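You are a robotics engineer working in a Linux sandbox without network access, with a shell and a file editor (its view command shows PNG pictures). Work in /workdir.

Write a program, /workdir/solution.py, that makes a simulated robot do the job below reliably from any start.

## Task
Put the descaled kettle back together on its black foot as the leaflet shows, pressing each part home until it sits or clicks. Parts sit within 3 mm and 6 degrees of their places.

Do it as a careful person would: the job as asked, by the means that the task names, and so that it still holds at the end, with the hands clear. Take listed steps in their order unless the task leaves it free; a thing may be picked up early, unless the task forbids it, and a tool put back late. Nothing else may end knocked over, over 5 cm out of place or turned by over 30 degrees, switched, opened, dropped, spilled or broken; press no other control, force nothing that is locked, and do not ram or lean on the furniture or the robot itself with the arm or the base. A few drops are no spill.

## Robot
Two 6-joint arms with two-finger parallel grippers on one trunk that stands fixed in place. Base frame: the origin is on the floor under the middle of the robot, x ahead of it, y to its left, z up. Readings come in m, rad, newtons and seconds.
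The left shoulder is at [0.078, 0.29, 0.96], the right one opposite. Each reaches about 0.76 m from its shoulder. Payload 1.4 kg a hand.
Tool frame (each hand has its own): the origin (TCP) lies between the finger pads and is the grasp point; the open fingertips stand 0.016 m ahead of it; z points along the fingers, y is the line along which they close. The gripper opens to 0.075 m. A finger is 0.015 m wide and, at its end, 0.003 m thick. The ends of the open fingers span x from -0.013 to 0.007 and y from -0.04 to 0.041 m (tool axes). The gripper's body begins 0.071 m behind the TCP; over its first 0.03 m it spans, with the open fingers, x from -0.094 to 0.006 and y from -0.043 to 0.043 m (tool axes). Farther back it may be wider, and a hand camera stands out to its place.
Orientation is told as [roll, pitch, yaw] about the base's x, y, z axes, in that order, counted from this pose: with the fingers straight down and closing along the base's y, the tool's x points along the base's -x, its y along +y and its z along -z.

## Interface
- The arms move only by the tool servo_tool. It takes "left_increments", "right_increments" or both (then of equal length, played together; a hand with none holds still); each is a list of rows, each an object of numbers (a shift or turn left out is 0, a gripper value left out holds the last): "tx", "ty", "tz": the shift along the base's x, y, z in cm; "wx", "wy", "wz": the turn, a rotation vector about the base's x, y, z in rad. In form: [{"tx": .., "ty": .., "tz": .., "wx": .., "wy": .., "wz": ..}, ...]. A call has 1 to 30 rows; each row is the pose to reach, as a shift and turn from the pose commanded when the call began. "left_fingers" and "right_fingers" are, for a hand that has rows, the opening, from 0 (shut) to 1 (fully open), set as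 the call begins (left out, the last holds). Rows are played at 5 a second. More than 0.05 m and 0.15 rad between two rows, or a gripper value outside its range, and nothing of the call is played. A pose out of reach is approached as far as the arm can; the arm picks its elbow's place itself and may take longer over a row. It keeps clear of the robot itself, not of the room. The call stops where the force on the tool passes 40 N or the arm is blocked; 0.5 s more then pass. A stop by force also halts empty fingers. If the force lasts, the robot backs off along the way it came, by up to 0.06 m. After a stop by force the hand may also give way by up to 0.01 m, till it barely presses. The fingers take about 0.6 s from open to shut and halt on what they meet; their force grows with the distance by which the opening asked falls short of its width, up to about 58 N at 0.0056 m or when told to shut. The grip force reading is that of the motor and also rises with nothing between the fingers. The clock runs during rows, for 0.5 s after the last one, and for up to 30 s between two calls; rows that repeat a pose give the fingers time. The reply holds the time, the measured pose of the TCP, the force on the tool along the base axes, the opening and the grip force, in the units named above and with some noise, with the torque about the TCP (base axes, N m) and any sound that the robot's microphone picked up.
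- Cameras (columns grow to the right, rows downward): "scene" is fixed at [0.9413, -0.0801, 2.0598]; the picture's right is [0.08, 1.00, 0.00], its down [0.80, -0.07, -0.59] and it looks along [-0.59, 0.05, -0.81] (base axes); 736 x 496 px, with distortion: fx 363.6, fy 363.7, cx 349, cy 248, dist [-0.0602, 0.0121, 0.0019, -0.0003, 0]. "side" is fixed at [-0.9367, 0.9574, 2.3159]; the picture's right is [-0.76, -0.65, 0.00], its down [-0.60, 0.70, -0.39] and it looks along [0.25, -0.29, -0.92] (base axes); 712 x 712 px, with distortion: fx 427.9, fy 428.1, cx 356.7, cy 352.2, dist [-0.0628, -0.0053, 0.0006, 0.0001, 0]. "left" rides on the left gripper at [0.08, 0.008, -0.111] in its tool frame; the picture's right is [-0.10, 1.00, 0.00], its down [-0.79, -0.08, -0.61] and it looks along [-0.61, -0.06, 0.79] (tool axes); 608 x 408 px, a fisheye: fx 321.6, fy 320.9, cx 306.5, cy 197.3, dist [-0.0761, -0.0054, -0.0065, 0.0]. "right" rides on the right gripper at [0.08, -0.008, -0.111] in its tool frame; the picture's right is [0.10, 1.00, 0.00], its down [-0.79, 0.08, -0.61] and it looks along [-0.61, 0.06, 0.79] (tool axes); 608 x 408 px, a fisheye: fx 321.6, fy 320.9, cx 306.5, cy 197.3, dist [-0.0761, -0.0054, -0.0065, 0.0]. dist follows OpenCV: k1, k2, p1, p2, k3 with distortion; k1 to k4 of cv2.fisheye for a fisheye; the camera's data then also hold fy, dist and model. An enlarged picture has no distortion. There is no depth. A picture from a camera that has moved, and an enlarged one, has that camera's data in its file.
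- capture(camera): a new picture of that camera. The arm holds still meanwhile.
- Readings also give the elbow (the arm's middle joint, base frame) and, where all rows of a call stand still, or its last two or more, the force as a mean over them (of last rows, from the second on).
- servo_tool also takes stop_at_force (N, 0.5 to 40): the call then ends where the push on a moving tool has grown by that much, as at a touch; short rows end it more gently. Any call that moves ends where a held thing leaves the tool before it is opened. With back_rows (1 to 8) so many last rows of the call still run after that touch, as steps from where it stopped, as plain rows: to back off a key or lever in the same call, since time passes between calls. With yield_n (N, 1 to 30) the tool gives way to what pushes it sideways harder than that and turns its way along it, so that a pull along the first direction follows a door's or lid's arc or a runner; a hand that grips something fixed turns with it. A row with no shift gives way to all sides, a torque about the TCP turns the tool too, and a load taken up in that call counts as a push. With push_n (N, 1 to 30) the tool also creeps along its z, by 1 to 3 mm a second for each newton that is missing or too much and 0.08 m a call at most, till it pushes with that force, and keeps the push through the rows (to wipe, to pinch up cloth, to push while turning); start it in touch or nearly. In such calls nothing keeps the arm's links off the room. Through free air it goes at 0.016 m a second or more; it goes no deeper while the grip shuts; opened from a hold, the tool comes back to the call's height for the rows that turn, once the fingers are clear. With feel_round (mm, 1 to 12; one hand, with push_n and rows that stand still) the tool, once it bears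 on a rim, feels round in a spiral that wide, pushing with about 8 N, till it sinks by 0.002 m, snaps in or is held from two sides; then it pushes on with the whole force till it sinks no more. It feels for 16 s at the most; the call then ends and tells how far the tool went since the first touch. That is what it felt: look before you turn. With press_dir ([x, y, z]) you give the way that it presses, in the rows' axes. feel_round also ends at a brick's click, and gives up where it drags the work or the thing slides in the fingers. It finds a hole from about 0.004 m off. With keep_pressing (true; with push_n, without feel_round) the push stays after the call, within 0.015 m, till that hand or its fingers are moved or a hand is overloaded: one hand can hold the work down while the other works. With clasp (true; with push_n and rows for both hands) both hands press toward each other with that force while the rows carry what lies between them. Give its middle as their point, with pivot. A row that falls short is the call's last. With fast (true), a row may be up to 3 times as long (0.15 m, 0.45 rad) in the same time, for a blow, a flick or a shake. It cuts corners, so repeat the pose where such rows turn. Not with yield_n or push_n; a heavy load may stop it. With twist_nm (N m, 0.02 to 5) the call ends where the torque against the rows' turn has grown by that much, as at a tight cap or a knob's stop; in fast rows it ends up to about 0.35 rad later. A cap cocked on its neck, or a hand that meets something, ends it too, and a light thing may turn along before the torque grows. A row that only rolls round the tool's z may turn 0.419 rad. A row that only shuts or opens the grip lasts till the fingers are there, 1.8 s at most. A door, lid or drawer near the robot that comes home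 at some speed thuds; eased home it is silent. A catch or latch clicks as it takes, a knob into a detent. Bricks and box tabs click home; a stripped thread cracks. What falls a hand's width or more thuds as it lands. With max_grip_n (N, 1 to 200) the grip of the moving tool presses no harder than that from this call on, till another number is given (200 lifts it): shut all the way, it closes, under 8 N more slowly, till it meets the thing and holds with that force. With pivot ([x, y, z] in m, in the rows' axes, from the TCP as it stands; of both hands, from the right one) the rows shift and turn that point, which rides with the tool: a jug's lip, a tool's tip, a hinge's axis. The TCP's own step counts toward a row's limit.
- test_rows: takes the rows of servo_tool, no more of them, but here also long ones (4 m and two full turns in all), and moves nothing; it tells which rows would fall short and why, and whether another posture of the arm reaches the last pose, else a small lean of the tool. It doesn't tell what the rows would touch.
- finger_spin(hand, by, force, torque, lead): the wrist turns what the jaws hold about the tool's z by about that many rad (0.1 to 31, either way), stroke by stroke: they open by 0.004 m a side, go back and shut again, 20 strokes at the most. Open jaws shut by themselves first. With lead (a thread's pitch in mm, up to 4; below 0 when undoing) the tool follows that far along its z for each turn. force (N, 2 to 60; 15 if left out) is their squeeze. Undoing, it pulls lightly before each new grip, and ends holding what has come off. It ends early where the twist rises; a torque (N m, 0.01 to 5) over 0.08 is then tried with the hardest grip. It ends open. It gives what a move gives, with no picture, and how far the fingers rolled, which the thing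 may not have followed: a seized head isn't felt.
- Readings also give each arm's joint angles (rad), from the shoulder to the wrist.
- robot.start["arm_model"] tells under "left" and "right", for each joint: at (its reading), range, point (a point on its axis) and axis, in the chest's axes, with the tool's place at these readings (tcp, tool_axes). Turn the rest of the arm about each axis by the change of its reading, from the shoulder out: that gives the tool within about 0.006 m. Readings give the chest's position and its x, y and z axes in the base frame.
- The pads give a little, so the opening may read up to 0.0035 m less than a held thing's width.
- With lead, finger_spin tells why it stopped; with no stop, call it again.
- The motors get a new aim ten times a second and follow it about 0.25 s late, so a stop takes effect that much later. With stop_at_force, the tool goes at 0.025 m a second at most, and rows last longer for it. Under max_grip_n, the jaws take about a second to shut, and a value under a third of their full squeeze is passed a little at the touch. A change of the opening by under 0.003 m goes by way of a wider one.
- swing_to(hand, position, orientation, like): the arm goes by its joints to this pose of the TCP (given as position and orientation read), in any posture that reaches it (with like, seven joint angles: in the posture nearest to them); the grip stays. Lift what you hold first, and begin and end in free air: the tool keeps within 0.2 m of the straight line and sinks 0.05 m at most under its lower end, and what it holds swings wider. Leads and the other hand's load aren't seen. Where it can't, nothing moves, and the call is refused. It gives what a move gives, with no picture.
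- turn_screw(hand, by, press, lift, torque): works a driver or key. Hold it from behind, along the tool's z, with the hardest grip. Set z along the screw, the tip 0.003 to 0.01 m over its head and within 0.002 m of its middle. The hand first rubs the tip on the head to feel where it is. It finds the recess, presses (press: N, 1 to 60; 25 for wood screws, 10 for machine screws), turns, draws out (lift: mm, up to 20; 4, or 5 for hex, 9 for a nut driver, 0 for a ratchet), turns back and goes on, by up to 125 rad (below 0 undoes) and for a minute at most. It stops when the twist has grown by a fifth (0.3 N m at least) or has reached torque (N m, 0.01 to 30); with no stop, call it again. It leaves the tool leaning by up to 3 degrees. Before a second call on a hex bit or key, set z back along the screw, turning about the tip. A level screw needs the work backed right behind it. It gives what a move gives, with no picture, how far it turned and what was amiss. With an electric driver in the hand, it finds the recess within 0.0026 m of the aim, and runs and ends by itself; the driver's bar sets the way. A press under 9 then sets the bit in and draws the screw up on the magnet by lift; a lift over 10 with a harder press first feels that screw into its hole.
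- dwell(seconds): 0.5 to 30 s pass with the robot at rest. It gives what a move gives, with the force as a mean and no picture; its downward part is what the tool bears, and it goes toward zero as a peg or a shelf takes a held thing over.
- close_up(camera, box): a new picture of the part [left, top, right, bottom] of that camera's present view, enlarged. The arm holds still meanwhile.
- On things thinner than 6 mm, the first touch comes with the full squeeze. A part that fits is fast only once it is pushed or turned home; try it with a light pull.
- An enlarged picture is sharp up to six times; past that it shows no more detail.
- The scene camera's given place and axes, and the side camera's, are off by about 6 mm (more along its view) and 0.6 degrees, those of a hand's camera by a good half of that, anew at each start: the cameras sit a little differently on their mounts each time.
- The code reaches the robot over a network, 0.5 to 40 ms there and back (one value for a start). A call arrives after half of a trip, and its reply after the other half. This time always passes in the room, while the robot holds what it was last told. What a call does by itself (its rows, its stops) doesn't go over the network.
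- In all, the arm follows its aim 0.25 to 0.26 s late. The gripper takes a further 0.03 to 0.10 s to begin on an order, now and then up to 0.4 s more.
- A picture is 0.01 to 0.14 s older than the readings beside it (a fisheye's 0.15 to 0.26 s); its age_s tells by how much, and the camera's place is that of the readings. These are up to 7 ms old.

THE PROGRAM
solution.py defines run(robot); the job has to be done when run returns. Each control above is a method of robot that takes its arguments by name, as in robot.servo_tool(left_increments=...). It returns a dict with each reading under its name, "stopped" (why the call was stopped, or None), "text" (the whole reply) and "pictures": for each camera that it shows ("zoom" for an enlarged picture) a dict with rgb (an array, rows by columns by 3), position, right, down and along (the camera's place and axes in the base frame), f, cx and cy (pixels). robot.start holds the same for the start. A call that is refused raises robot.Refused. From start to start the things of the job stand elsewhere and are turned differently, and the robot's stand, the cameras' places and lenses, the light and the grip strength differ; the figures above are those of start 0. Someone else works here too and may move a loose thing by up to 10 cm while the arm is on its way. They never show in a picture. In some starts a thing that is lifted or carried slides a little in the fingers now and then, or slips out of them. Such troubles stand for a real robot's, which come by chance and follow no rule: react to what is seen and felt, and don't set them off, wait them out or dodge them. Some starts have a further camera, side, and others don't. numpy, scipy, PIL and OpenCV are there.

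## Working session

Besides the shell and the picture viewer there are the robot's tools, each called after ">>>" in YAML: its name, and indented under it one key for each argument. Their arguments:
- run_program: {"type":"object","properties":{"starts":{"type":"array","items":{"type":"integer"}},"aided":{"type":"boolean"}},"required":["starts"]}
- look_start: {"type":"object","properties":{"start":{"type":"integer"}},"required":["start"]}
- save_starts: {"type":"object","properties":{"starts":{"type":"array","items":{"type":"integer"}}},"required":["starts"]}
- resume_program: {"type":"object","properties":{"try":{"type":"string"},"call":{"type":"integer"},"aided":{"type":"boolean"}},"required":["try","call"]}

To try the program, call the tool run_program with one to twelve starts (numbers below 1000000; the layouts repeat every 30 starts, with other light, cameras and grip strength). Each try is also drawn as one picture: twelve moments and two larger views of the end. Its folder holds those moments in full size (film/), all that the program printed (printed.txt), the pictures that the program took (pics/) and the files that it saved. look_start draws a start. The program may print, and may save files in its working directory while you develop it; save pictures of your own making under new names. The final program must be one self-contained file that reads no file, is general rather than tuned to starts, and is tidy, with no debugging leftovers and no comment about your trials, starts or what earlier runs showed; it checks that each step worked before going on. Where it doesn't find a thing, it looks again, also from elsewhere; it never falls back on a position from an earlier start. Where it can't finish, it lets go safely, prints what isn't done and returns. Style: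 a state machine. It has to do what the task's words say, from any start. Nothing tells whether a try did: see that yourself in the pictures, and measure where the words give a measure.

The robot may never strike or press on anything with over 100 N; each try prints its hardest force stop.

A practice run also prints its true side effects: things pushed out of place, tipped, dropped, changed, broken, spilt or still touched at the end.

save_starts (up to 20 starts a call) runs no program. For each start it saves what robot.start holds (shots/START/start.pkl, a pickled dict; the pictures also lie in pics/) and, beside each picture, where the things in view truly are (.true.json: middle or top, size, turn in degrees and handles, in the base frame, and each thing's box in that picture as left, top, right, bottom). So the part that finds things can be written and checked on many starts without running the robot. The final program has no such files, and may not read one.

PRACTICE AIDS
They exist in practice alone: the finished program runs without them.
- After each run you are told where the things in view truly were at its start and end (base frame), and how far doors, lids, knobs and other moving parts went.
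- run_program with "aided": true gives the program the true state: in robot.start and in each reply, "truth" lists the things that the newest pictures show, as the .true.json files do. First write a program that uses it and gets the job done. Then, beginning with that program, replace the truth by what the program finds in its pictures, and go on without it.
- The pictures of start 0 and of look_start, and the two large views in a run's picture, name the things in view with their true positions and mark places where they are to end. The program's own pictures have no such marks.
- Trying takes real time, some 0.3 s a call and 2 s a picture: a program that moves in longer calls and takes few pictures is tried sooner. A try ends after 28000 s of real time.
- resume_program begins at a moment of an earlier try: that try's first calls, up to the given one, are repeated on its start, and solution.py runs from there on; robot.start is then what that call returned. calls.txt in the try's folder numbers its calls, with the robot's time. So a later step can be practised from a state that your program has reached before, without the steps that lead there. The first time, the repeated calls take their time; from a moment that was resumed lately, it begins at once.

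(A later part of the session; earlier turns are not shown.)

```bash
cd /workdir && cat src/f_parts.py src/g_arm.py
```

```text
# ------------------------------------------------------------------- parts
# Each part is drawn as it sits in the kettle: z up from its lowest point, x toward the handle.

def foot_shape():
    shape = Shape(2).lathe("black", [(0, 0), (57.5, 0), (57.5, 36), (54.7, 36), (54.7, 44.5), (54.2, 46.2), (53.2, 46.2),
                                     (52.5, 36), (48, 36), (48, 10.5)])
    shape.mark("any", spokes(np.arange(72) * math.pi / 36) * 47.9 + EZ * 10.5, EZ).lathe("any", [(48, 10.5), (0, 10.5)])
    for side in (-1, 1):
        shape.lathe("any", [(3, 10.5), (3, 22.5), (1.8, 24.5), (0, 24.5)], (0, side * 31))
        shape.hull("black", [(x, side * y, z) for x in (62, 88) for y, z in ((8.7, 36), (16, 36), (16, 50), (11.5, 50), (8.7, 45))])
    return shape.box("black", (52, 100.5), (-16, 16), (5, 36), 4).finish()


def block_shape():
    shape = Shape(1.2).box("grey", (-15, 15), (-39, 39), (0, 14))
    for side in (-1, 1):
        shape.bore(3.5, (0, side * 31, 14)).bore(8, (0, side * 14, 14)).bore(4.5, (0, side * 31, 0), -EZ)
        shape.patch("yellow", (side * 11.3, side * 13.8), (-20, 20), 14.3)
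    return shape.finish()


def thermostat_shape():
    return Shape(0.8).rod("yellow", 9.5, 8, 18, bevels=(0, 1)).lathe("steel", [(0, 0), (6.5, 0), (7.5, 1.5), (7.5, 8)]).finish()


def plate_shape():
    coil = spokes(np.arange(13) * math.pi / 6)[:, :2] * 3.5 + (29, 6.5)
    shape = Shape(2).rod("steel", 51.5, 0, 3).lathe("copper", coil, smooth=True)
    shape.step = 1.2
    return shape.lathe("steel", [(9, 3), (9, 25), (8, 26), (0, 26)]).finish()


def seal_shape():
    return Shape(1.6).lathe("red", [(46.5, 0), (51.5, 0), (51.5, 16.7), (50.7, 18), (46.5, 18), (46.5, 0)]).finish()


def jug_shape():
    def spout(points):
        x, y, z = points.T / MM
        bulge = np.exp(-(np.arctan2(y, -x) / 0.42) ** 2) * np.clip((z - 95) / 30, 0, 1) ** 2
        return points * (1 + np.outer((np.abs(np.hypot(x, y) - 56.5) < 2) * bulge * 4 / 57, (1, 1, 0)))

    shape = Shape(2).lathe("steel", [(55.5, 0), (57, 0), (57, 125), (55.5, 125), (55.5, 0)])
    shape.step = 1.4
    shape.box("black", (56, 102), (-7.7, 7.7), (0, 15), 2.5).bore(4.3, (95, 0, 15))
    shape.box("black", (56, 80), (-10, 10), (88, 103), 2.5).bore(4.3, (71, 0, 103))
    shape.rod("black", 10, 14, 44, (0, -70)).bore(7.9, (0, -70, 44))
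    shape.rod("black", 9, 40, 70, (38, 0)).bore(6.85, (38, 0, 70))
    shape.box("black", (-49.3, -38.7), (-13.2, 13.2), (61.5, 68))
    for side in (-1, 1):
        shape.box("black", (-49.3, -38.7), (side * 13.2, side * 26), (61.5, 98))
        shape.patch("hole", (-46.7, -41.3), (side * 13.2, side * 17.8), 98)
    return shape.finish(spout)


def pipe_shape():
    return Shape(1).rod("cream", 5.5, 0, 70, bevels=(1, 1)).bore(3.5, (0, 0, 70)).finish()


def filter_shape():
    shape = Shape(1).box("cream", (-2, 2), (-17, 17), (0, 50)).box("cream", (2, 18), (-2, 2), (38, 50))
    for side in (-1, 1):
        shape.mark("grey", [(side * 2, y, z) for y, z in ((-13, 5), (13, 5), (13, 35), (-13, 35))], side * EX)
    return shape.finish()


def gauge_shape():
    return Shape(1).rod("blue", 6.5, 0, 96, bevels=(1, 1)).finish()


def handle_shape():
    shape = Shape(1.4).box("black", (-9, 9), (-11.5, 11.5), (12, 106), 5).box("black", (-33, 13), (-14, 14), (100, 119), 4)
    for x, z in ((0, 0), (-24, 90)):
        shape.lathe("black", [(0, z), (2.8, z), (3.8, z + 1.5), (3.8, z + 12)], (x, 0))
    return shape.patch("hole", (-16.5, -3.5), (-5.5, 5.5), 119).finish()


def switch_shape():
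    shape = Shape(0.9).box("slate", (-21, 21), (-12, 12), (9, 21), 2.5).box("slate", (-6, 6), (-5, 5), (0, 9))
    return shape.bore(3.5, (-13, 0, 21)).patch("hole", (4.5, 13.5), (-4.5, 4.5), 21).finish()


def cap_shape():
    return Shape(0.7).box("red", (-11, 11), (-9.5, 9.5), (7, 16.5), 2).box("red", (-4, 4), (-4, 4), (0, 7)).finish()


def lens_shape():
    return Shape(0.6).lathe("orange", [(0, 0), (2.3, 0), (3, 1), (3, 7), (6, 7), (6, 16), (4, 18.5), (0, 18.5)]).finish()


def lid_shape():
    shape = Shape(2).lathe("black", [(0, 0), (53.4, 0), (54.7, 8), (59.5, 8), (59.5, 11.5), (55, 12), (49, 12), (49, 4), (11, 4)])
    shape.step = 1.2
    return shape.lathe("black", [(11, 4), (11, 16), (7, 16), (7, 28.8), (5.8, 30), (0, 30)]).finish()


def knob_shape():
    return Shape(1).rod("black", 15.8, 0, 21, bevels=(0, 1)).finish()


# The parts come on two boards. One has holders: x, y, half length, half width and height.
BOARD = (160, 135, 8)
HOLDERS = {"cap": (-125, 95, 8.5, 8.5, 7), "lens": (-125, 25, 7.7, 7.7, 7), "near thermostat": (-125, -40, 12, 12, 7),
           "far thermostat": (-65, -40, 12, 12, 7), "switch": (-60, 25, 9.5, 10.5, 8), "filter": (-50, 100, 21.5, 6.5, 14),
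           "pipe": (25, 100, 10, 10, 18), "gauge": (5, 40, 11, 11, 20), "handle": (110, 77, 16, 13.5, 36)}


def board_shape(holders=()):
    length, width, top = BOARD
    shape = Shape(5).box("wood", (-length, length), (-width, width), (0, top))
    shape.step = 1.6
    for x, y, a, b, height in holders:
        shape.box("wood", (x - a, x + a), (y - b, y + b), (top, top + height))
        shape.patch("hole", (x - a + 4, x + a - 4), (y - b + 4, y + b - 4), top + height)
    return shape.finish()


Pinch = namedtuple("Pinch", "point axis width penalty", defaults=[0.0])
Grasp = namedtuple("Grasp", "tool point width penalty")


class Kind:
    """What is known of a sort of part.

    turns: how many turns about its z look alike; entry: mm from first touch to its seat;
    pinches: where it can be held; spots: where it can be pressed; drops: mm above its seat
    at which it may be let go to slide home; paint: the colour that gives it away.
    """

    ROUND = 24
    PADS = (((0, 11), 0.5), ((-1, 7), 0.1), ((-2, 2), 0.0), ((-6, 7), 0.8))

    def __init__(self, shape, paint, turns, entry, pinches, spots, drops=(0,), steepest=180, pads=PADS, usual=np.s_[:1]):
        self.shape, self.paint, self.turns, self.entry = shape, paint, turns, entry * MM
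        self.spots, self.drops = np.array(spots, float) * MM, np.array(drops) * MM
        self.spins = np.array([upright(yaw=2 * math.pi * k / turns) for k in range(turns)])
        self.grasps = [grasp for pinch in pinches for grasp in self._grasps(pinch, steepest, pads)]
        self.tools = np.array([grasp.tool for grasp in self.grasps])
        self.penalties = np.array([grasp.penalty for grasp in self.grasps])
        self.tree = cKDTree(shape.skin)
        self.rests = self._rests()
        self.name, self.usual_rests = None, self.rests[usual]

    def _grasps(self, pinch, steepest, pads):
        for side in (1, -1)[:1 if self.turns > 1 and not any(pinch.point[:2]) and not pinch.axis[2] else 2]:
            for lean in (np.add.outer((-180, -90, 0, 90), (10, 20, 27, 35, 45, 55, 63, 70, 80, 90))).ravel():
                y = side * pinch.axis
                z = rot(y * lean * DEG) @ (EX if pinch.axis[2] else -EZ)
                R = np.array([np.cross(y, z), y, z]).T
                for (across, ahead), penalty in pads if abs(lean) <= steepest else ():
                    point = np.multiply(pinch.point, MM)
                    yield Grasp(pose(R, point - R @ (across, 0, ahead) * MM), point, pinch.width * MM, pinch.penalty + penalty)

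    def _rests(self):
        """The ways it can lie on a level top at z = 0, standing first and then the steadiest."""
        shape = self.shape
        points = np.vstack([shape.skin, shape.core + shape.facing * shape.rounding[:, None]])
        centre = shape.skin.mean(0)
        planes = ConvexHull(points - centre).equations
        planes = planes[np.argsort(-planes[:, 3])]
        downs = []
        for down, height in zip(planes[:, :3], -planes[:, 3]):
            if all((self.spins[:, :3, :3] @ other @ down).max() < 0.95 for other in downs):
                if (planes[:, :3] @ down * height + planes[:, 3]).max() < 1e-6:
                    downs.append(down)
        rotations = [rot(swing(down, -EZ)) for down in sorted(downs, key=lambda down: down[2] > -0.99)]
        return [pose(R, -np.r_[(R @ shape.middle)[:2], (points @ R[2]).min()]) for R in rotations]


def make_kinds():
    def circle(radius, z):
        return spokes((np.arange(6) + 0.5) * math.pi / 3) * radius + EZ * z

    round_, deep = Kind.ROUND, (((-2, 2), 0.0),)
    kinds = {
        "foot": Kind(foot_shape(), "black", 1, 0,
                     [Pinch(out * 52.7 + EZ * 31, out, 9.5) for out in spokes(np.arange(45, 330, 15) * DEG)],
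                     [], steepest=50, pads=(((-1, 9), 0.0),)),
        "block": Kind(block_shape(), "grey", 2, 14,
                      [Pinch((0, y, 8), EX, 30, abs(y) / 12) for y in (0, 12, 24)] + [Pinch((5, 0, 7), EZ, 14, 1)], [(0, 0, 14)]),
        "thermostat": Kind(thermostat_shape(), "yellow", round_, 8, [Pinch((0, 0, 14), EX, 19)], [(0, 0, 18)]),
        "plate": Kind(plate_shape(), "copper", round_, 10, [Pinch((0, 0, 18), EX, 18)], [(0, 0, 26)], steepest=60),
        "seal": Kind(seal_shape(), "red", round_, 7, [Pinch((49, 0, 14), EX, 5)], circle(49, 18), steepest=50),
        "jug": Kind(jug_shape(), "steel", 1, 14,
                    [Pinch(out * 56.2 + EZ * 116, out, 1.5) for out in spokes(np.r_[45:136:15, -135:-44:15] * DEG)],
                    circle(56.2, 125), steepest=50, pads=deep),
        "pipe": Kind(pipe_shape(), "cream", round_, 26,
                     [Pinch((0, 0, 65), EX, 11), Pinch((0, 0, 50), EX, 11, 0.5), Pinch((0, 0, 25), EX, 11, 0.5)],
                     [(0, 0, 70)], drops=(0, 8, 15)),
        "filter": Kind(filter_shape(), "cream", 1, 30,
                       [Pinch((0, 0, 45), EY, 34), Pinch((0, 0, 25), EY, 34, 0.5), Pinch((11, 0, 45), EY, 4, 0.5),
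                        Pinch((0, 10, 25), EZ, 50, 1), Pinch((0, -10, 25), EZ, 50, 1),
                        Pinch((0, 12, 15), EX, 4, 1), Pinch((0, -12, 15), EX, 4, 1)], [(3, 0, 50)], drops=(0, 10, 18),
                       usual=np.s_[2:5]),
        "gauge": Kind(gauge_shape(), "blue", round_, 26,
                      [Pinch((0, 0, 88), EX, 13), Pinch((0, 0, 70), EX, 13, 0.5), Pinch((0, 0, 40), EX, 13, 0.5)], [(0, 0, 96)]),
        "handle": Kind(handle_shape(), "black", 1, 12,
                       [Pinch((0, 0, z), axis, width, 0.3) for z in (35, 55, 75) for axis, width in ((EX, 18), (EY, 23))]
                       + [Pinch((-10, 0, 110), EY, 28), Pinch((-10, 0, 110), EX, 46, 0.3)], [(-20, 0, 119)],
                       usual=np.s_[:2]),
        "switch": Kind(switch_shape(), "slate", 1, 9, [Pinch((0, 0, 16), EY, 24), Pinch((0, 0, 16), EX, 42, 0.4)], [(-2, 0, 21)]),
        "cap": Kind(cap_shape(), "red", 2, 7, [Pinch((0, 0, 13), EY, 19), Pinch((0, 0, 13), EX, 22)], [(0, 0, 17)]),
        "lens": Kind(lens_shape(), "orange", round_, 7, [Pinch((0, 0, 13.5), EX, 12)], [(0, 0, 18.5)]),
        "lid": Kind(lid_shape(), "black", round_, 8, [Pinch((0, 0, 23), EX, 14), Pinch((0, 0, 11), EX, 22, 0.3)],
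                    [(0, 0, 30)], steepest=60),
        "knob": Kind(knob_shape(), "black", round_, 14, [Pinch((0, 0, 11), EX, 32)], [(0, 0, 21)]),
    }
    for name, kind in kinds.items():
        kind.name = name
    return kinds


# The leaflet's steps: part, its kind, the part that it sits on, and where on that one (mm).
LEAFLET = [
    ("foot", "foot", None, None),
    ("control block", "block", "foot", (0, 0, 10.5)),
    ("first thermostat", "thermostat", "control block", (0, 14, 6)),
    ("second thermostat", "thermostat", "control block", (0, -14, 6)),
    ("heating plate", "plate", "foot", (0, 0, 36)),
    ("seal ring", "seal", "foot", (0, 0, 39)),
    ("jug", "jug", "foot", (0, 0, 36)),
    ("steam pipe", "pipe", "jug", (38, 0, 44)),
    ("limescale filter", "filter", "jug", (-44, 0, 68)),
    ("water gauge", "gauge", "jug", (0, -70, 18)),
    ("handle", "handle", "jug", (95, 0, 3)),
    ("switch block", "switch", "handle", (-10, 0, 110)),
    ("rocker cap", "cap", "switch block", (9, 0, 14)),
    ("pilot lens", "lens", "switch block", (-13, 0, 14)),
    ("lid", "lid", "jug", (0, 0, 117)),
    ("knob", "knob", "lid", (0, 0, 16)),
]

# Cross-sections of a finger in the tool frame: z, its back (x), and its inner and outer face (y from the jaw).
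FINGER = np.array([(16, -6.4, 0, 3), (-11.4, -30.4, 0.4, 7.8), (-48.6, -63.8, 2.1, 23.3)])
FINGER_FRONT = 6


def finger_shape(side):
    sections = [[(x, side * y, min(z, 15.4)) for x in (FINGER_FRONT - 0.6, back + 0.6) for y in (inner + 0.6, outer - 0.6)]
                for z, back, inner, outer in FINGER]
    shape = Shape(1.2).hull("black", sections[0] + sections[1], 0.6).hull("black", sections[1] + sections[2], 0.6)
    shape.step = 6
    shape.box("black", (-90, FINGER_FRONT), (side * 2.1, side * 24), (-68, -50))
    return shape.keep_edges(lambda p, t: (p[:, 2] > 15) | ((np.abs(t[:, 2]) > 0.3) & (p[:, 2] > -48) & (p[:, 0] > -45))).finish()


def palm_shape():
    shape = Shape(4).box("black", (-88, -1), (-43, 43), (-86, -68)).rod("black", 28.5, -230, -86, (-44, 0))
    shape.box("black", (-90, -75), (-43, 43), (-68, -50))
    return shape.keep_edges(lambda p, t: (np.abs(t[:, 2]) > 0.3) & (np.abs(p[:, 2] + 128) < 13)).finish()


# -------------------------------------------------------------------- arms

def finger_balls():
    """Spheres (x, y, z, radius) that fill one finger; the ones farther back are padded."""
    balls, z = [], 14.5
    while z > -66:
        back, inner, outer = (np.interp(-z, -FINGER[:, 0], FINGER[:, k]) for k in (1, 2, 3))
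        radius = (outer - inner) / 2
        back = min(back, -7) if z > -48 else -90
        for x in np.linspace(back + radius, FINGER_FRONT - radius, round((FINGER_FRONT - back) / radius / 1.8)):
            balls.append((x, outer - radius, z, radius + max(0, -z - 10) * 0.06))
        z -= 1.5 * radius
    return np.array(balls) * MM


FINGER_BALLS = finger_balls()
PALM_BALLS = np.array([(x, y, -77, 19) for x in (-77, -55, -33, -11) for y in (-32, -11, 11, 32)]
                      + [(-44, 0, z, 38) for z in (-105, -135, -165, -200)]
                      + [(80, 0, -114, 25), (55, 0, -105, 14), (35, 0, -100, 14), (10, 0, -95, 16)]) * MM


def hand_balls(width):
    finger = FINGER_BALLS + (0, width / 2, 0, 0)
    return np.vstack([finger, finger * (1, -1, 1, 1), PALM_BALLS])


class Arm:
    """One arm: where it truly is, and how to move it despite friction and play.

    Joint angles are the true ones unless they are called read.
    """

    # How far off the arm's base (shift, turn) and its joints' zeros may be.
    DOUBTS = np.r_[np.array([8, 5, 5]) * MM, np.array([0.2, 0.9, 0.1, 0.4, 0.5, 0.6, 2.2, 1.6, 2.2]) * DEG]
    FLEX = np.array([0, 0.045, 0.07, 0.16, 0, 0]) * DEG
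    PLAY = 0.16 * DEG
    FRICTION = np.array([3, 11, 5, 2.5, 5, 6]) * 1e-3
    STIFFNESS = np.array([65, 65, 65, 22, 9, 9.0])

    def __init__(self, robot, name):
        self.robot, self.name = robot, name
        self.side = 1 if name == "left" else -1
        start = robot.start
        self.chain = Chain(start["arm_model"][name], np.array(start["chest position"]))
        self.errors = np.zeros(len(self.DOUBTS))
        self.aim = self._read_pose(start)
        self.lens, self.white = Lens(start["pictures"][name]), np.full(3, 140)
        self.flange = Frame(np.eye(4))
        self.tool = Frame(np.eye(4), self.flange, doubt(1.5, 0.3))
        self.camera = Frame(inv(self.aim) @ given_pose(start["pictures"][name]), self.tool, doubt(3.5, 0.25))
        self.fingers = [Frame(np.eye(4), self.tool, shape=finger_shape(side)) for side in (1, -1)]
        self.hand = self.fingers + [Frame(np.eye(4), self.tool, shape=palm_shape())]
        self.read_joints = self.chain.solve(self.aim)[0]
        self.trail, self.bias, self.friction = np.zeros(6), np.zeros(6), self.FRICTION.copy()
        self.held = None
        self.note(start)

    def _read_pose(self, reply):
        turn = Rotation.from_euler("xyz", reply[self.name + "_orientation"]).as_matrix()
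        return pose(turn @ FINGERS_DOWN, reply[self.name + "_position"])

    def base(self, errors):
        return shifted(turned(np.eye(4), errors[3:6], self.chain.points[0]), errors[:3])

    def give(self, q, trail):
        """How far flex and play take each joint beyond its reading."""
        torques = self.chain.sag_torques(q)
        load = np.tanh(torques / 0.1)
        return self.FLEX * torques + self.PLAY * (load + (1 - np.abs(load)) * trail)

    def pose_with(self, joints, errors):
        """The tool's pose for joint angles that lack only the errors of their zeros."""
        return self.base(errors) @ self.chain.forward(joints + errors[6:])[0]

    def pose_at(self, q):
        return self.pose_with(q - self.errors[6:], self.errors)

    def solve(self, T):
        q, margin = self.chain.solve(inv(self.base(self.errors)) @ T, self.errors[6:])
        return q + self.errors[6:], margin

    def within_limits(self, q):
        return np.clip(q, *(self.chain.limits + self.errors[6:, None] + (0.03, -0.03)).T)

    def displaced(self, q, shift):
        """Joint angles with the tool shifted, and turned no more than its reach demands."""
        T = shifted(self.pose_at(q), shift)
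        across = np.cross(unit((T[:3, 3] - self.chain.points[0]) * (1, 1, 0)), EZ)
        pitches = np.array([0, 5, -5, 10, -10, 15, 20, -20, 25, 30, 40, 50, 60, 75]) * DEG
        choices, margins = self.solve(np.array([turned(T, across * pitch) for pitch in pitches]))
        return self.within_limits(choices[np.minimum(margins, 0.06).argmax()]) if norm(shift) else q

    def distance(self, start, end):
        """How long a move by the joints is at its fastest stretch, with turns counted as lengths."""
        poses = self.pose_at(np.linspace(start, end, 9))
        turns = rotvec(poses[1:, :3, :3] @ np.swapaxes(poses[:-1, :3, :3], 1, 2))
        return 8 * np.linalg.norm([np.diff(poses[:, :3, 3], axis=0), 0.33 * turns], axis=2).max()

    def note(self, reply):
        """Take in the readings of a reply; the tool's pose is read more finely than the joints are."""
        joints = self.chain.solve(self._read_pose(reply))[0]
        step = joints - self.read_joints
        self.trail = np.clip(self.trail - step / self.PLAY, -1, 1)
        self.reply, self.read_joints = reply, joints
        self.q = joints + self.errors[6:] + self.give(joints, self.trail)
        self.flange.local = self.pose_at(self.q)
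        self.tool.local = blend(np.eye(4), self.tool.local, math.exp(-(norm(step) / 1.5) ** 2))
        self.width = reply[self.name + "_gripper_width"]
        self.force = np.array(reply[self.name + "_contact_force"])
        for finger, side in zip(self.fingers, (1, -1)):
            finger.local = upright(y=side * self.width / 2)

    def balls(self, q, extra):
        """Centres and radii of spheres about the arm's links and of extra ones that ride with the tool."""
        T, points, _ = self.chain.forward(q)
        base = self.base(self.errors)
        shares = np.array([(0, 2, 1, 0, 0, 0), (0, 1, 2, 0, 0, 0), (0, 0, 3, 0, 0, 0), (0, 0, 2.25, 0.75, 0, 0),
                           (0, 0, 1.5, 1.5, 0, 0), (0, 0, 0.75, 2.25, 0, 0), (0, 0, 0, 3, 0, 0), (0, 0, 0, 0, 0, 3)]) / 3
        centres = np.concatenate([carry_each(base @ T, extra[:, :3]), carry(base, shares @ points)], -2)
        return centres, np.r_[extra[:, 3], 0.06, 0.06, 0.06, 0.07, 0.065, 0.06, 0.05, 0.075]

    def _play(self, aims, width=None, **options):
        """Send commanded poses as rows."""
        if width is not None:
            options[self.name + "_fingers"] = float(np.clip(width / WIDEST, 0, 1))
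        for first in range(0, len(aims), 30):
            steps = [gap(self.aim, aim) for aim in aims[first:first + 30]]
            rows = [dict(zip(("tx", "ty", "tz", "wx", "wy", "wz"), np.r_[shift * 100, turn].round(5).tolist())) for shift, turn in steps]
            reply = self.robot.servo_tool(**{self.name + "_increments": rows}, **options)
            self.note(reply)
            self.aim = self._read_pose(reply) if reply["stopped"] else aims[first + len(rows) - 1]
            if reply["stopped"]:
                raise Setback(f"the {self.name} arm was stopped: {reply['stopped']}")

    def follow(self, path, width=None, free=True, leads=0.0):
        """Go through joint angles, leading each joint by its friction; in free air, learn from what is left."""
        aims, way, trail = [], np.zeros(6), self.trail
        for before, q, lead in zip([self.q, *path], path, np.broadcast_to(leads, np.shape(path))):
            way = np.clip(way + (q - before) / 8e-4, -1, 1)
            trail = np.where(np.abs(way) > 0.6, -np.sign(way), trail)
            read = q - self.errors[6:] - self.give(q, trail)
            aims.append(self.chain.forward(read + self.bias + way * self.friction + lead)[0])
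        shift, turn = gap(self.aim, aims[0])
        count = math.ceil(max(norm(shift) / 0.045, norm(turn) / 0.14))
        self._play([blend(self.aim, aims[0], k / count) for k in range(1, count)] + aims + aims[-1:] * 2, width)
        if free:
            left = np.where((np.abs(way) > 0.9) | (np.abs(read - self.read_joints) > 4e-3), read - self.read_joints, 0)
            self.bias = self.bias + left * np.where(np.abs(left) > self.FRICTION, 0.8, 0.45)
            self.friction = np.clip(self.friction + 0.15 * np.clip(left * way, -4e-3, 4e-3), 0.5 * self.FRICTION, 1.6 * self.FRICTION)

    def lead(self, force, point):
        """How far beyond their places the joints must aim for the tool to push with a force at a point."""
        return force @ self.chain.jacobian(self.q, carry(inv(self.base(self.errors)), point))[:3] / self.STIFFNESS

    def line_to(self, T, step=0.01):
        """Joint angles that take the tool along a straight line, by about a step a row."""
        start, end = self.flange.T, T @ inv(self.tool.local)
        shift, turn = gap(start, end)
        count = max(2, math.ceil(max(norm(shift), 0.2 * norm(turn)) / step))
        path, margins = self.solve(np.array([blend(start, end, k / count) for k in range(1, count + 1)]))
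        if margins[-1] < -0.15:
            raise Setback(f"the {self.name} arm cannot reach that far")
        return self.within_limits(path)

    def glide(self, T, step=0.01, width=None, free=True):
        self.follow(self.line_to(T, step), width, free)

    def settle(self, T, point=(0, 0, 0), tolerance=0.4 * MM):
        """Go on correcting until a point that rides with the tool is where a pose would have it."""
        for _ in range(5):
            if norm((carry(T, point) - carry(self.tool.T, point)) * (1, 1, 0.5)) < tolerance:
                break
            self.glide(T)
            tolerance *= 1.15

    def sweep(self, corners, width=None):
        """Move by the joints through some postures, easing in and out of each."""
        path, pace = [], 0.024 if self.held else 0.032
        for start, end in zip([self.q, *corners], corners):
            speeds = np.r_[0.3, 0.7, np.ones(max(0, math.ceil(self.distance(start, end) / pace) - 2)), 0.7, 0.3]
            path += list(start + np.outer(np.cumsum(speeds) / speeds.sum(), end - start))
        self.follow(path, width)

    def set_fingers(self, width, **options):
        self._play([self.aim] * 2, width, **options)

    def picture(self, points=None):
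        """A new picture from the hand: the whole view, or enlarged about some points."""
        if points is None:
            return Picture(self.robot.capture(camera=self.name)["pictures"][self.name], self.camera, self.white)
        pixels = np.clip(self.lens.pixels(carry(inv(self.camera.T), points)), 0, self.lens.size - 1)
        half = np.clip(np.ptp(pixels, axis=0).max() / 2, 50, self.lens.size[1] / 2 - 2)
        middle = np.clip((pixels.min(0) + pixels.max(0)) / 2, half, self.lens.size - 1 - half)
        box = [int(value) for value in (*(middle - half), *(middle + half))]
        return Picture(self.robot.close_up(camera=self.name, box=box)["pictures"]["zoom"], self.camera, self.white)

    def posture(self, x, y, z, yaw=0, pitch=0, lean=0):
        """Joint angles for a tool pose told for the left arm, mirrored for the right (angles in degrees)."""
        place = np.array([x, self.side * y, z])
        out = unit((place - self.chain.points[0]) * (1, 1, 0))
        turn = rot(np.cross(out, EZ) * pitch * DEG) @ rot(out * self.side * lean * DEG) @ rot(EZ * self.side * yaw * DEG)
        return self.within_limits(self.solve(pose(turn @ FINGERS_DOWN, place))[0])

    @property
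    def parked(self):
        return self.posture(0.2, 0.36, 1.08, 23, 40)
```

```bash
cd /workdir && cat src/h_bench.py src/i_survey.py
```

```text
# ------------------------------------------------------------ the workplace

ZONE = np.array([(0.16, 0.78), (-0.72, 0.68)])
LEVEL = doubt((1, 1, 0.05), (0.02, 0.02, 0.6))


class Part(Frame):
    def __init__(self, name, kind, host, seat):
        super().__init__(np.eye(4), shape=kind.shape)
        self.name, self.kind, self.host = name, kind, host
        self.seat = upright(*np.multiply(seat, MM)) if host else None
        self.known = self.seated = False

    @property
    def goal(self):
        return self.host.T @ self.seat

    def goal_near(self, T):
        """Of the seated poses that look alike, the one nearest to T."""
        goal = self.goal
        R = goal[:3, :3].T @ T[:3, :3]
        yaw, pitch = math.atan2(R[1, 0] - R[0, 1], R[0, 0] + R[1, 1]), 2 * math.pi / self.kind.turns
        return goal @ upright(yaw=yaw if self.kind.turns == Kind.ROUND else round(yaw / pitch) * pitch)


class Bench:
    """What the robot believes about the table, the boards, the parts and its own arms."""

    # The room on the table and the leaflet's near left corner, from the middle of the board with the holders.
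    ROOM = np.array([(-0.198, 0.31), (-0.285, 0.85)])
    LEAFLET_CORNER = np.array([0.235, 0.36])

    def __init__(self, robot):
        self.robot = robot
        self.arms = [Arm(robot, name) for name in ("left", "right")]
        self.rack = Frame(np.eye(4), shape=board_shape(HOLDERS.values()))
        self.boards = [self.rack, Frame(np.eye(4), shape=board_shape())]
        kinds, named = make_kinds(), {}
        for name, kind, host, seat in LEAFLET:
            named[name] = Part(name, kinds[kind], named.get(host), seat)
        self.kinds, self.parts, self.foot = kinds, list(named.values()), named["foot"]

    @property
    def known(self):
        return [part for part in self.parts if part.known]

    @property
    def lying(self):
        return [part for part in self.known if all(arm.tool not in part.line() for arm in self.arms)]

    @property
    def fixtures(self):
        return self.boards + self.known

    @property
    def screens(self):
        return self.fixtures + [piece for arm in self.arms for piece in arm.hand]

    def in_zone(self, points, margin=-0.004):
        """Which points lie over the part of the table where the job's things may be."""
        own = carry(inv(self.rack.T), points)[..., :2]
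        clear = (own[..., 0] < self.LEAFLET_CORNER[0] - 0.014 - margin) | (own[..., 1] > self.LEAFLET_CORNER[1] + margin)
        return clear & ((own > self.ROOM[:, 0] + margin) & (own < self.ROOM[:, 1] - margin)).all(-1)

    def other(self, arm):
        return self.arms[1 - self.arms.index(arm)]

    def ground(self, points, rim=0.0):
        """Height of the table, or of a board grown by a rim, under some points."""
        height = np.full(points.shape[:-1], TABLE_TOP)
        for board in self.boards:
            own = np.abs(carry(inv(board.T), points)[..., :2]) - np.array(BOARD[:2]) * MM
            height[own.max(-1) < rim] = TABLE_TOP + BOARD[2] * MM
        return height

    def lift_of(self, shape, T):
        """How far a body floats over what is under it."""
        points = carry(T, shape.skin)
        return float((points[:, 2] - self.ground(points, -1.5 * MM)).min())

    def rest_of(self, kind, T, degrees):
        """The pose in which a part lies still on a level top, if one is that near to T."""
        ups = np.array([(rest @ spin)[2, :3] for rest in kind.rests for spin in kind.spins])
        up = ups[np.argmax(ups @ T[2, :3])]
        if kind.turns == Kind.ROUND:
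            up = np.r_[unit(T[2, :2]) * norm(up[:2]), up[2]]
        if up @ T[2, :3] < math.cos(degrees * DEG):
            return None
        T = turned(T, swing(T[:3, :3] @ up, EZ), carry(T, kind.shape.middle))
        T = shifted(T, -EZ * self.lift_of(kind.shape, T))
        points = carry(T, kind.shape.skin)
        return T if points[:, 2].min() < self.ground(points.mean(0), 3 * MM) + MM else None


def colour_score(picture, body, screens):
    """How well a body's visible skin has its colours, and the share of it that is in view."""
    T, shape = body.T, body.shape
    index = shape.skin_from(carry(inv(T), picture.eye), 500)
    points = carry(T, shape.skin[index])
    seen = picture.open_to(points, [s for s in screens if s is not body])
    if seen.sum() < 3:
        return 0.0, 0.0
    colours = picture.sample(picture.pixels(points[seen])) / picture.white
    return float(likeness(colours, shape.skin_paint[index[seen]]).mean()), float(seen.mean())


def verdict(pictures, body, screens):
    """From 0 to 1, how well pictures bear out a body's edges and colours."""
    total, weight, best_seen = 0.0, 1e-9, 0.0
    for picture in pictures:
        if picture.faces(body):
            colour, seen = colour_score(picture, body, screens)
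            length, found = Match(picture, body, screens, MM, 3).support()
            total, weight, best_seen = total + found * min(1.0, 0.15 + colour), weight + length, max(best_seen, seen)
    return total / weight * min(1.0, 0.4 + best_seen)


def at_height(picture, pixels, z):
    rays = picture.rays(pixels)
    return picture.eye + rays * (z - picture.eye[2]) / np.minimum(rays[..., 2:], -0.05)


def table_colour(pictures):
    """The table top's colour in a camera: the least red of what covers the work zone."""
    grid = np.array(list(itertools.product(np.arange(0.33, 0.63, 0.01), np.arange(-0.5, 0.5, 0.01), [TABLE_TOP])))
    pixels = [picture.pixels(grid) for picture in pictures]
    colours = np.vstack([picture.sample(at, 1)[picture.holds(at)] for picture, at in zip(pictures, pixels)])
    colours = colours[colours.sum(1) > np.percentile(colours.sum(1), 35)]
    return np.median(colours[np.argsort(colours[:, 0] / colours[:, 1])[:len(colours) // 2]], axis=0)


class Scan:
    """A picture laid out over the table, for finding parts whose places are not known."""

    STEP = 2 * MM
    HEIGHT = TABLE_TOP + 0.018

    def __init__(self, bench, picture):
        self.bench, self.picture = bench, picture
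        self.edge_maps, self.shadows = {}, {}
        x, y = np.meshgrid(*(np.arange(*span, self.STEP) for span in ZONE), indexing="ij")
        grid = np.stack([x, y, np.full_like(x, self.HEIGHT)], -1)
        pixels = picture.pixels(grid)
        inside = picture.holds(pixels) & (np.linalg.norm(grid - picture.eye, axis=-1) < picture.lens.focal[0] / 650)
        window = (ndimage.find_objects(inside.astype(int)) or [np.s_[:3, :3]])[0]
        self.grid, self.inside = grid[window].astype(np.float32), inside[window]
        level = int(np.clip(math.log2(picture.scale(self.grid.mean((0, 1))) * self.STEP), 0, 4))
        self.colours = picture.sample(pixels[window], level) / picture.white
        self.covered = 1 - 0.95 * bareness(self.colours)
        logs, block = np.log(self.colours + 0.15), np.ones((3, 3), np.uint8)
        contrast = (cv2.dilate(logs, block) - cv2.erode(logs, block)).max(2)
        self.contrast = contrast ** 2 / (contrast ** 2 + 0.22 ** 2)

    def edge_map(self, level):
        if level not in self.edge_maps:
            self.edge_maps[level] = EdgeMap(self.picture, level)
        return self.edge_maps[level]

    def _shadow(self, body):
        """The cells that a known body accounts for."""
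        T, shadow = self.shadows.get(id(body), (None, None))
        if T is None or np.abs(T - body.T).max() > 2e-3:
            eye, grid = self.picture.eye, self.grid[::2, ::2].reshape(-1, 3).astype(float)
            depth = TABLE_TOP + (BOARD[2] + 1) * MM if body in self.bench.boards else TABLE_TOP - 5 * MM
            points = carry(inv(body.T), eye + (grid - eye) * (depth - eye[2]) / (self.HEIGHT - eye[2]))
            shadow = body.shape.hides(carry(inv(body.T), eye), points)
            if body in self.bench.boards:
                shadow |= np.abs((np.abs(points[:, :2]) / MM - BOARD[:2]).max(1)) < 3
            self.shadows[id(body)] = body.T, shadow
        return shadow

    def hunches(self, kind, count):
        """Places with a kind's colours and with edges that nothing known explains, likeliest first."""
        taken = np.any([self._shadow(body) for body in self.bench.fixtures + self.picture.blinds], axis=0)
        taken = taken.reshape(self.inside[::2, ::2].shape).repeat(2, 0).repeat(2, 1)[:len(self.grid), :self.grid.shape[1]]
        free = self.inside & ~ndimage.binary_dilation(taken) & self.bench.in_zone(self.grid)
        heat = likeness(self.colours, PAINT_NAMES.index(kind.paint)) * free
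        if kind.paint == "copper":
            radii = np.hypot(*np.mgrid[-24:25, -24:25]) * self.STEP / MM
            steel = likeness(self.colours, PAINT_NAMES.index("steel")) * free
            rings = [(heat * self.contrast, abs(radii - 29) < 3), (steel, abs(radii - 41) < 6), (steel, radii < 22)]
            heat = np.prod([cv2.filter2D(layer.astype(np.float32), -1, ring / ring.sum()) for layer, ring in rings], axis=0)
        else:
            heat *= self.covered * (0.1 + cv2.dilate(self.contrast * free, np.ones((3, 3))))
            heat = cv2.GaussianBlur(heat.astype(np.float32), (0, 0), 0.4 * kind.shape.radius / self.STEP)
        peaks = (heat == ndimage.maximum_filter(heat, int(1.4 * kind.shape.radius / self.STEP) | 1)) & (heat > 0.012)
        return self.grid[peaks][np.argsort(-heat[peaks])[:count]].astype(float)

    def examine(self, kind, point, rests):
        """The best pose of a kind near a point, and its verdict."""
        picture, shape, bench = self.picture, kind.shape, self.bench
        scale = picture.scale(point)
        edges = self.edge_map(int(np.clip(math.log2(shape.radius * scale / 12), 0, 4)))
        guesses = []
        for rest in rests:
            turns = kind.turns if abs(rest[2, 2]) > 0.99 else 1
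            point = at_height(picture, picture.pixels(point), bench.ground(point) + carry(rest, shape.middle)[2])
            for yaw in np.arange(0, 360 / turns, 15) * DEG:
                T = upright(*point[:2], bench.ground(point), yaw) @ rest
                body = Frame(T, shape=shape)
                outline = outline_of(picture, [body], None, 2 * edges.stride)
                shift, worth = edges.slide(*outline, (shape.radius + 4 * MM) * scale)
                pixel, middle = picture.pixels(body.middle) + shift, body.middle
                rise = bench.ground(at_height(picture, pixel, middle[2])) - bench.ground(point)
                body.local = shifted(T, at_height(picture, pixel, middle[2] + rise) - middle)
                guesses.append((worth * (0.3 + 0.7 * colour_score(picture, body, [])[0]), body.T))
        guesses.sort(key=lambda guess: -guess[0])
        results = [(0.0, None)]
        for worth, T in guesses[:4]:
            if worth > max(0.12, 0.8 * guesses[0][0]):
                results.append(self._polish(kind, T))
        return max(results, key=lambda result: result[0])

    def _polish(self, kind, T):
        bench, reach = self.bench, max(2.5, 0.14 * kind.shape.radius / MM)
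        uneven = np.ptp(bench.ground(carry(T, kind.shape.skin), 3 * MM) + bench.ground(carry(T, kind.shape.skin), -3 * MM)) > 0
        tilt = 12 if uneven else 3
        pivot = Frame(pose(None, carry(T, kind.shape.middle)), None, doubt((8, 8, 3 if uneven else 1), (tilt, tilt, 12)))
        body = Frame(inv(pivot.T) @ T, pivot, shape=kind.shape)
        fit([self.picture], [body], bench.known, [pivot], (reach, 0.7 * reach, 0.4 * reach, 1.5, 1), spacing=3)
        return verdict([self.picture], body, bench.fixtures), body.T

    def find(self, kind, rests, count):
        """Verdicts and poses of what looks like a kind, best first."""
        results = []
        for point in self.hunches(kind, count):
            results.append(self.examine(kind, point, rests))
            if results[-1][0] > 0.72:
                break
        return sorted([result for result in results if result[0] > 0.25], key=lambda result: -result[0])

    def find_board(self, board, side):
        """Lay a board where the most wood is, on one side of the robot."""
        wood = np.where(self.inside, likeness(self.colours, PAINT_NAMES.index("wood")) - 0.3, 0).astype(np.float32)
        heat = cv2.blur(wood, tuple(round(2 * size * MM / self.STEP) for size in BOARD[1::-1]), borderType=cv2.BORDER_CONSTANT)
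        x, y, _ = self.grid.reshape(-1, 3)[np.where(self.grid[..., 1] * side > 0, heat, -1).argmax()]
        board.local, board.covariance = upright(x, y, TABLE_TOP), doubt((20, 20, 0.05), (0.02, 0.02, 4))
        matches, _ = fit([self.picture], [board], [], [board], (28, 20, 12, 8, 5, 3, 1.5))
        return score(matches)


# ------------------------------------------------------------------ survey

def stitch(tiles):
    """One picture's data from enlarged tiles of the same camera."""
    focal = min(tile["f"] for tile in tiles)
    lenses = [Lens(tile) for tile in tiles]
    low = np.min([-lens.centre * focal / lens.focal for lens in lenses], axis=0)
    size = np.max([(lens.size - lens.centre) * focal / lens.focal - low for lens in lenses], axis=0).astype(int)
    rgb = np.zeros((size[1], size[0], 3), np.uint8)
    for tile, lens in zip(tiles, lenses):
        warp = np.column_stack([np.diag(focal / lens.focal), -lens.centre * focal / lens.focal - low])
        cv2.warpAffine(np.ascontiguousarray(tile["rgb"], np.uint8), warp, rgb.shape[1::-1], rgb, cv2.INTER_LINEAR, cv2.BORDER_TRANSPARENT)
    return {"rgb": rgb, "f": focal, "cx": -low[0], "cy": -low[1]}


def still(picture, bodies):
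    """Pin a picture to its camera's present pose, with the bodies that now may be in its way."""
    camera = Frame(picture.frame.T)
    picture.frame = camera
    picture.blinds = [Frame(inv(camera.T) @ body.T, camera, shape=body.shape) for body in bodies]
    return picture


class Calibration:
    """Pictures from one hand, and the errors of the arm and of the camera's mount that they reveal."""

    SLOP = doubt(0.6, 0.08)

    def __init__(self, arm):
        self.arm, self.mount = arm, arm.camera.local
        self.prior = linalg.block_diag(np.diag(Arm.DOUBTS ** 2), arm.camera.covariance)
        self.values, self.covariance = np.zeros(len(self.prior)), self.prior
        self.views = []

    def camera(self, joints, values):
        return self.arm.pose_with(joints, values[:-6]) @ nudged(self.mount, values[-6:])

    def expect(self, joints):
        """The camera's pose by the present values, and how it changes with them."""
        T = self.camera(joints, self.values)
        return T, np.array([offset(T, self.camera(joints, self.values + step)) for step in np.eye(len(self.values)) * 1e-4]).T / 1e-4

    def add(self, picture, joints, bodies):
        """Find where a picture was taken from, going by bodies whose places are known."""
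        T, A = self.expect(joints)
        camera = picture.frame
        camera.local, camera.covariance = T, A @ self.covariance @ A.T + doubt(3, 0.5)
        sizes = np.sqrt(np.diag(camera.covariance))
        bodies, edges, guesses = [body for body in bodies if picture.faces(body)], EdgeMap(picture, 1), []
        outline = outline_of(picture, bodies, bodies, 6) if bodies else [()]
        if len(outline[0]) < 60:
            return False
        for roll in np.arange(-round(sizes[5] / 0.009), round(sizes[5] / 0.009) + 1) * 0.025:
            camera.local = nudged(T, np.r_[0, 0, 0, 0, 0, roll])
            shift, worth = edges.slide(*outline, 3 * picture.lens.focal[0] * math.hypot(sizes[3:5].max(), sizes[:2].max() / 0.25))
            middle = picture.pixels(outline[0]).mean(0)
            guesses.append((worth, turned(camera.T, swing(picture.rays(middle + shift), picture.rays(middle)), picture.eye)))
        camera.local = max(guesses, key=lambda guess: guess[0])[1]
        matches, _ = fit([picture], bodies, bodies, [camera], (9, 6, 4, 2.5), [T], 8)
        if score(matches) < 0.28:
            return False
        gain = self.covariance @ A.T @ np.linalg.inv(camera.covariance)
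        self.values, self.covariance = self.values + gain @ offset(T, camera.T), self.covariance - gain @ A @ self.covariance
        self.views.append((picture, joints))
        return True

    def linearise(self):
        """The cameras' poses and their joint covariance as known before any picture."""
        poses, slopes = zip(*[self.expect(joints) for _, joints in self.views])
        A = np.vstack(slopes)
        covariance = A @ self.prior @ A.T + np.kron(np.eye(len(poses)), self.SLOP)
        return poses, A, covariance

    def conclude(self):
        """Hand the errors that explain the cameras' fitted poses to the arm."""
        for _ in range(2):
            poses, A, covariance = self.linearise()
            seen = np.concatenate([offset(T, picture.frame.T) for T, (picture, _) in zip(poses, self.views)])
            self.values = self.prior @ A.T @ np.linalg.solve(covariance, seen + A @ self.values)
        self.arm.errors, self.arm.camera.local = self.values[:-6], nudged(self.mount, self.values[-6:])
        self.arm.note(self.arm.reply)


class Survey:
    """Finds the boards and the parts, and measures the arms against them."""

    # Tool poses from which a hand's camera sees its half of the table: x, y, z, yaw, pitch, lean.
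    TOUR = [(0.27, 0.30, 0.98, 0, 4, 0), (0.34, 0.38, 0.94, -45, 0, -15), (0.46, 0.38, 0.93, -85, 20, 0),
            (0.55, 0.32, 0.93, -108, 32, 0), (0.46, 0.14, 0.93, 85, 18, 0), (0.34, 0.10, 0.93, 45, 0, 15),
            (0.28, 0.14, 0.94, -20, -8, 0)]
    # Large and plainly coloured parts are looked for first, so that they cannot be taken for the others.
    ORDER = "gauge pipe seal jug lid foot plate handle knob cap thermostat lens filter block switch".split()
    SURE, LIKELY = 0.52, 0.42

    def __init__(self, bench):
        self.bench = bench
        self.scene = Frame(given_pose(bench.robot.start["pictures"]["scene"]), None, doubt(6, 0.6))
        self.white = None

    def overview(self):
        """An enlarged picture of the whole work zone from the fixed camera."""
        robot = self.bench.robot
        lens = Lens(robot.start["pictures"]["scene"])
        zone = np.array(list(itertools.product(*(np.arange(*span, 0.03) for span in ZONE), (TABLE_TOP, TABLE_TOP + 0.1))))
        pixels = np.clip(lens.pixels(carry(inv(self.scene.T), zone)), 0, lens.size - 1)
        size = lens.size / np.clip(1.4 / MM * norm(self.scene.T[:3, 3] - zone.mean(0)) / lens.focal[0], 1.2, 6)
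        tiles = []
        for cell in np.unique((pixels - pixels.min(0)) // (size - 8), axis=0):
            low = np.clip(pixels.min(0) + cell * (size - 8) - 4, 0, lens.size - 1 - size)
            tiles.append(robot.close_up(camera="scene", box=[int(value) for value in (*low, *(low + size))])["pictures"]["zoom"])
        picture = Picture(stitch(tiles), self.scene, np.ones(3))
        picture.white = table_colour([picture])
        return still(picture, [piece for arm in self.bench.arms for piece in arm.hand])

    def tour(self, arm):
        """Pictures of the table from one hand, each with the joint angles at which it was taken."""
        views = []
        for stop in self.TOUR:
            arm.sweep([arm.posture(*stop)], WIDEST)
            views.append((still(arm.picture(), arm.hand), arm.q - arm.errors[6:]))
        arm.white = table_colour([picture for picture, _ in views])
        for picture, _ in views:
            picture.white = arm.white
        return views

    @staticmethod
    def measure_mount(arm):
        """Find how the camera sits on the hand, from where it sees the fingers at two openings."""
        camera, given = arm.camera, arm.camera.local
        for width in (0.07, 0.012):
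            arm.set_fingers(width)
            picture = arm.picture(carry(arm.tool.T, [(x, y, z) for x, z in ((-14, 22), (8, -40)) for y in (-45, 45)] * np.array(MM)))
            prior = camera.local
            if prior is given:
                outline = outline_of(picture, arm.fingers, arm.hand, 4)
                shift, _ = EdgeMap(picture, 1).slide(*outline, 11 * MM * picture.scale(arm.tool.T[:3, 3]))
                tips = arm.tool.T[:3, 3]
                seen = picture.eye + picture.rays(picture.pixels(tips) + shift) * norm(tips - picture.eye)
                camera.hang(arm.tool, shifted(camera.T, tips - seen))
            _, covariance = fit([picture], arm.fingers, arm.hand, [camera], (3, 2, 1.2, 0.8), [prior])
            camera.covariance = covariance + doubt(0.15, 0.02)

    def adjust(self, overview, calibrations, reaches):
        """Fit all cameras and all known bodies at once."""
        bench = self.bench
        pictures, priors, blocks = [overview], [self.scene.T], [self.scene.covariance]
        means = [np.zeros(6)]
        for calibration in calibrations:
            poses, A, covariance = calibration.linearise()
            pictures += [picture for picture, _ in calibration.views]
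            priors += poses
            means.append(-A @ calibration.values)
            blocks.append(covariance)
        bodies = bench.fixtures
        priors += [upright(*board.T[:2, 3], TABLE_TOP, heading(board.T)) for board in bench.boards] + [part.T for part in bench.known]
        blocks += [doubt((20, 20, 0.05), (0.02, 0.02, 4))] * 2 + [doubt(8, 6)] * len(bench.known)
        fit(pictures, bodies, bodies, [picture.frame for picture in pictures] + bodies, reaches, priors, 8,
            linalg.block_diag(*blocks), np.concatenate(means + [np.zeros(6 * len(bodies))]))
        for calibration in calibrations:
            calibration.conclude()
        return pictures

    def search(self, part, scans, rests, count):
        """Look for a part in each scan, and try what turns up against all the pictures."""
        bench, pictures, best = self.bench, [scan.picture for scan in scans], (0.0, None)
        holder = HOLDERS.get(part.kind.name)

        def guesses():
            if holder:
                yield bench.rack.T @ upright(*np.array([*holder[:2], BOARD[2]]) * MM)
            for scan in scans:
                yield from [T for _, T in scan.find(part.kind, rests, count)[:2]]

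        for T in guesses():
            body = Frame(T, None, doubt(3, 4), part.shape)
            fit(pictures, [body], bench.fixtures, [body], (4, 2.5, 1.5, 1), spacing=3)
            if bench.in_zone(body.middle):
                best = max(best, (verdict(pictures, body, bench.fixtures), body.T), key=lambda result: result[0])
            if best[0] > self.SURE:
                break
        return best

    def in_order(self):
        return sorted([part for part in self.bench.parts if not part.known], key=lambda part: self.ORDER.index(part.kind.name))

    def gather(self, scans, needed, count, every_rest=False):
        for part in self.in_order():
            worth, T = self.search(part, scans, part.kind.rests if every_rest else part.kind.usual_rests, count)
            if worth > needed:
                part.hang(None, T)
                part.known = True

    def run(self):
        bench = self.bench
        for arm in bench.arms:
            arm.sweep([arm.parked])
        overview = self.overview()
        scan = Scan(bench, overview)
        for board, side in zip(bench.boards, (-1, 1)):
            scan.find_board(board, side)
        self.adjust(overview, [], (5, 3, 2))
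        self.gather([Scan(bench, overview)], self.SURE, 6)
        calibrations = []
        for arm in bench.arms:
            views = self.tour(arm)
            self.measure_mount(arm)
            arm.sweep([arm.parked])
            calibration = Calibration(arm)
            for _ in range(2):
                views = [view for view in views if not calibration.add(*view, bench.fixtures)]
            if len(calibration.views) < 3:
                raise Setback(f"the {arm.name} hand's pictures do not agree with the overview")
            calibrations.append(calibration)
        self.adjust(overview, calibrations, (6, 4, 3))
        pictures = self.adjust(overview, calibrations, (2, 1.5))
        self.scene.local = overview.frame.T
        for part in bench.known:
            part.known = verdict(pictures, part, bench.fixtures) > self.LIKELY
        if self.in_order():
            scans = [Scan(bench, picture) for picture in pictures]
            self.gather(scans, self.SURE, 3)
            self.gather(scans, self.LIKELY, 3, every_rest=True)
        return pictures
```

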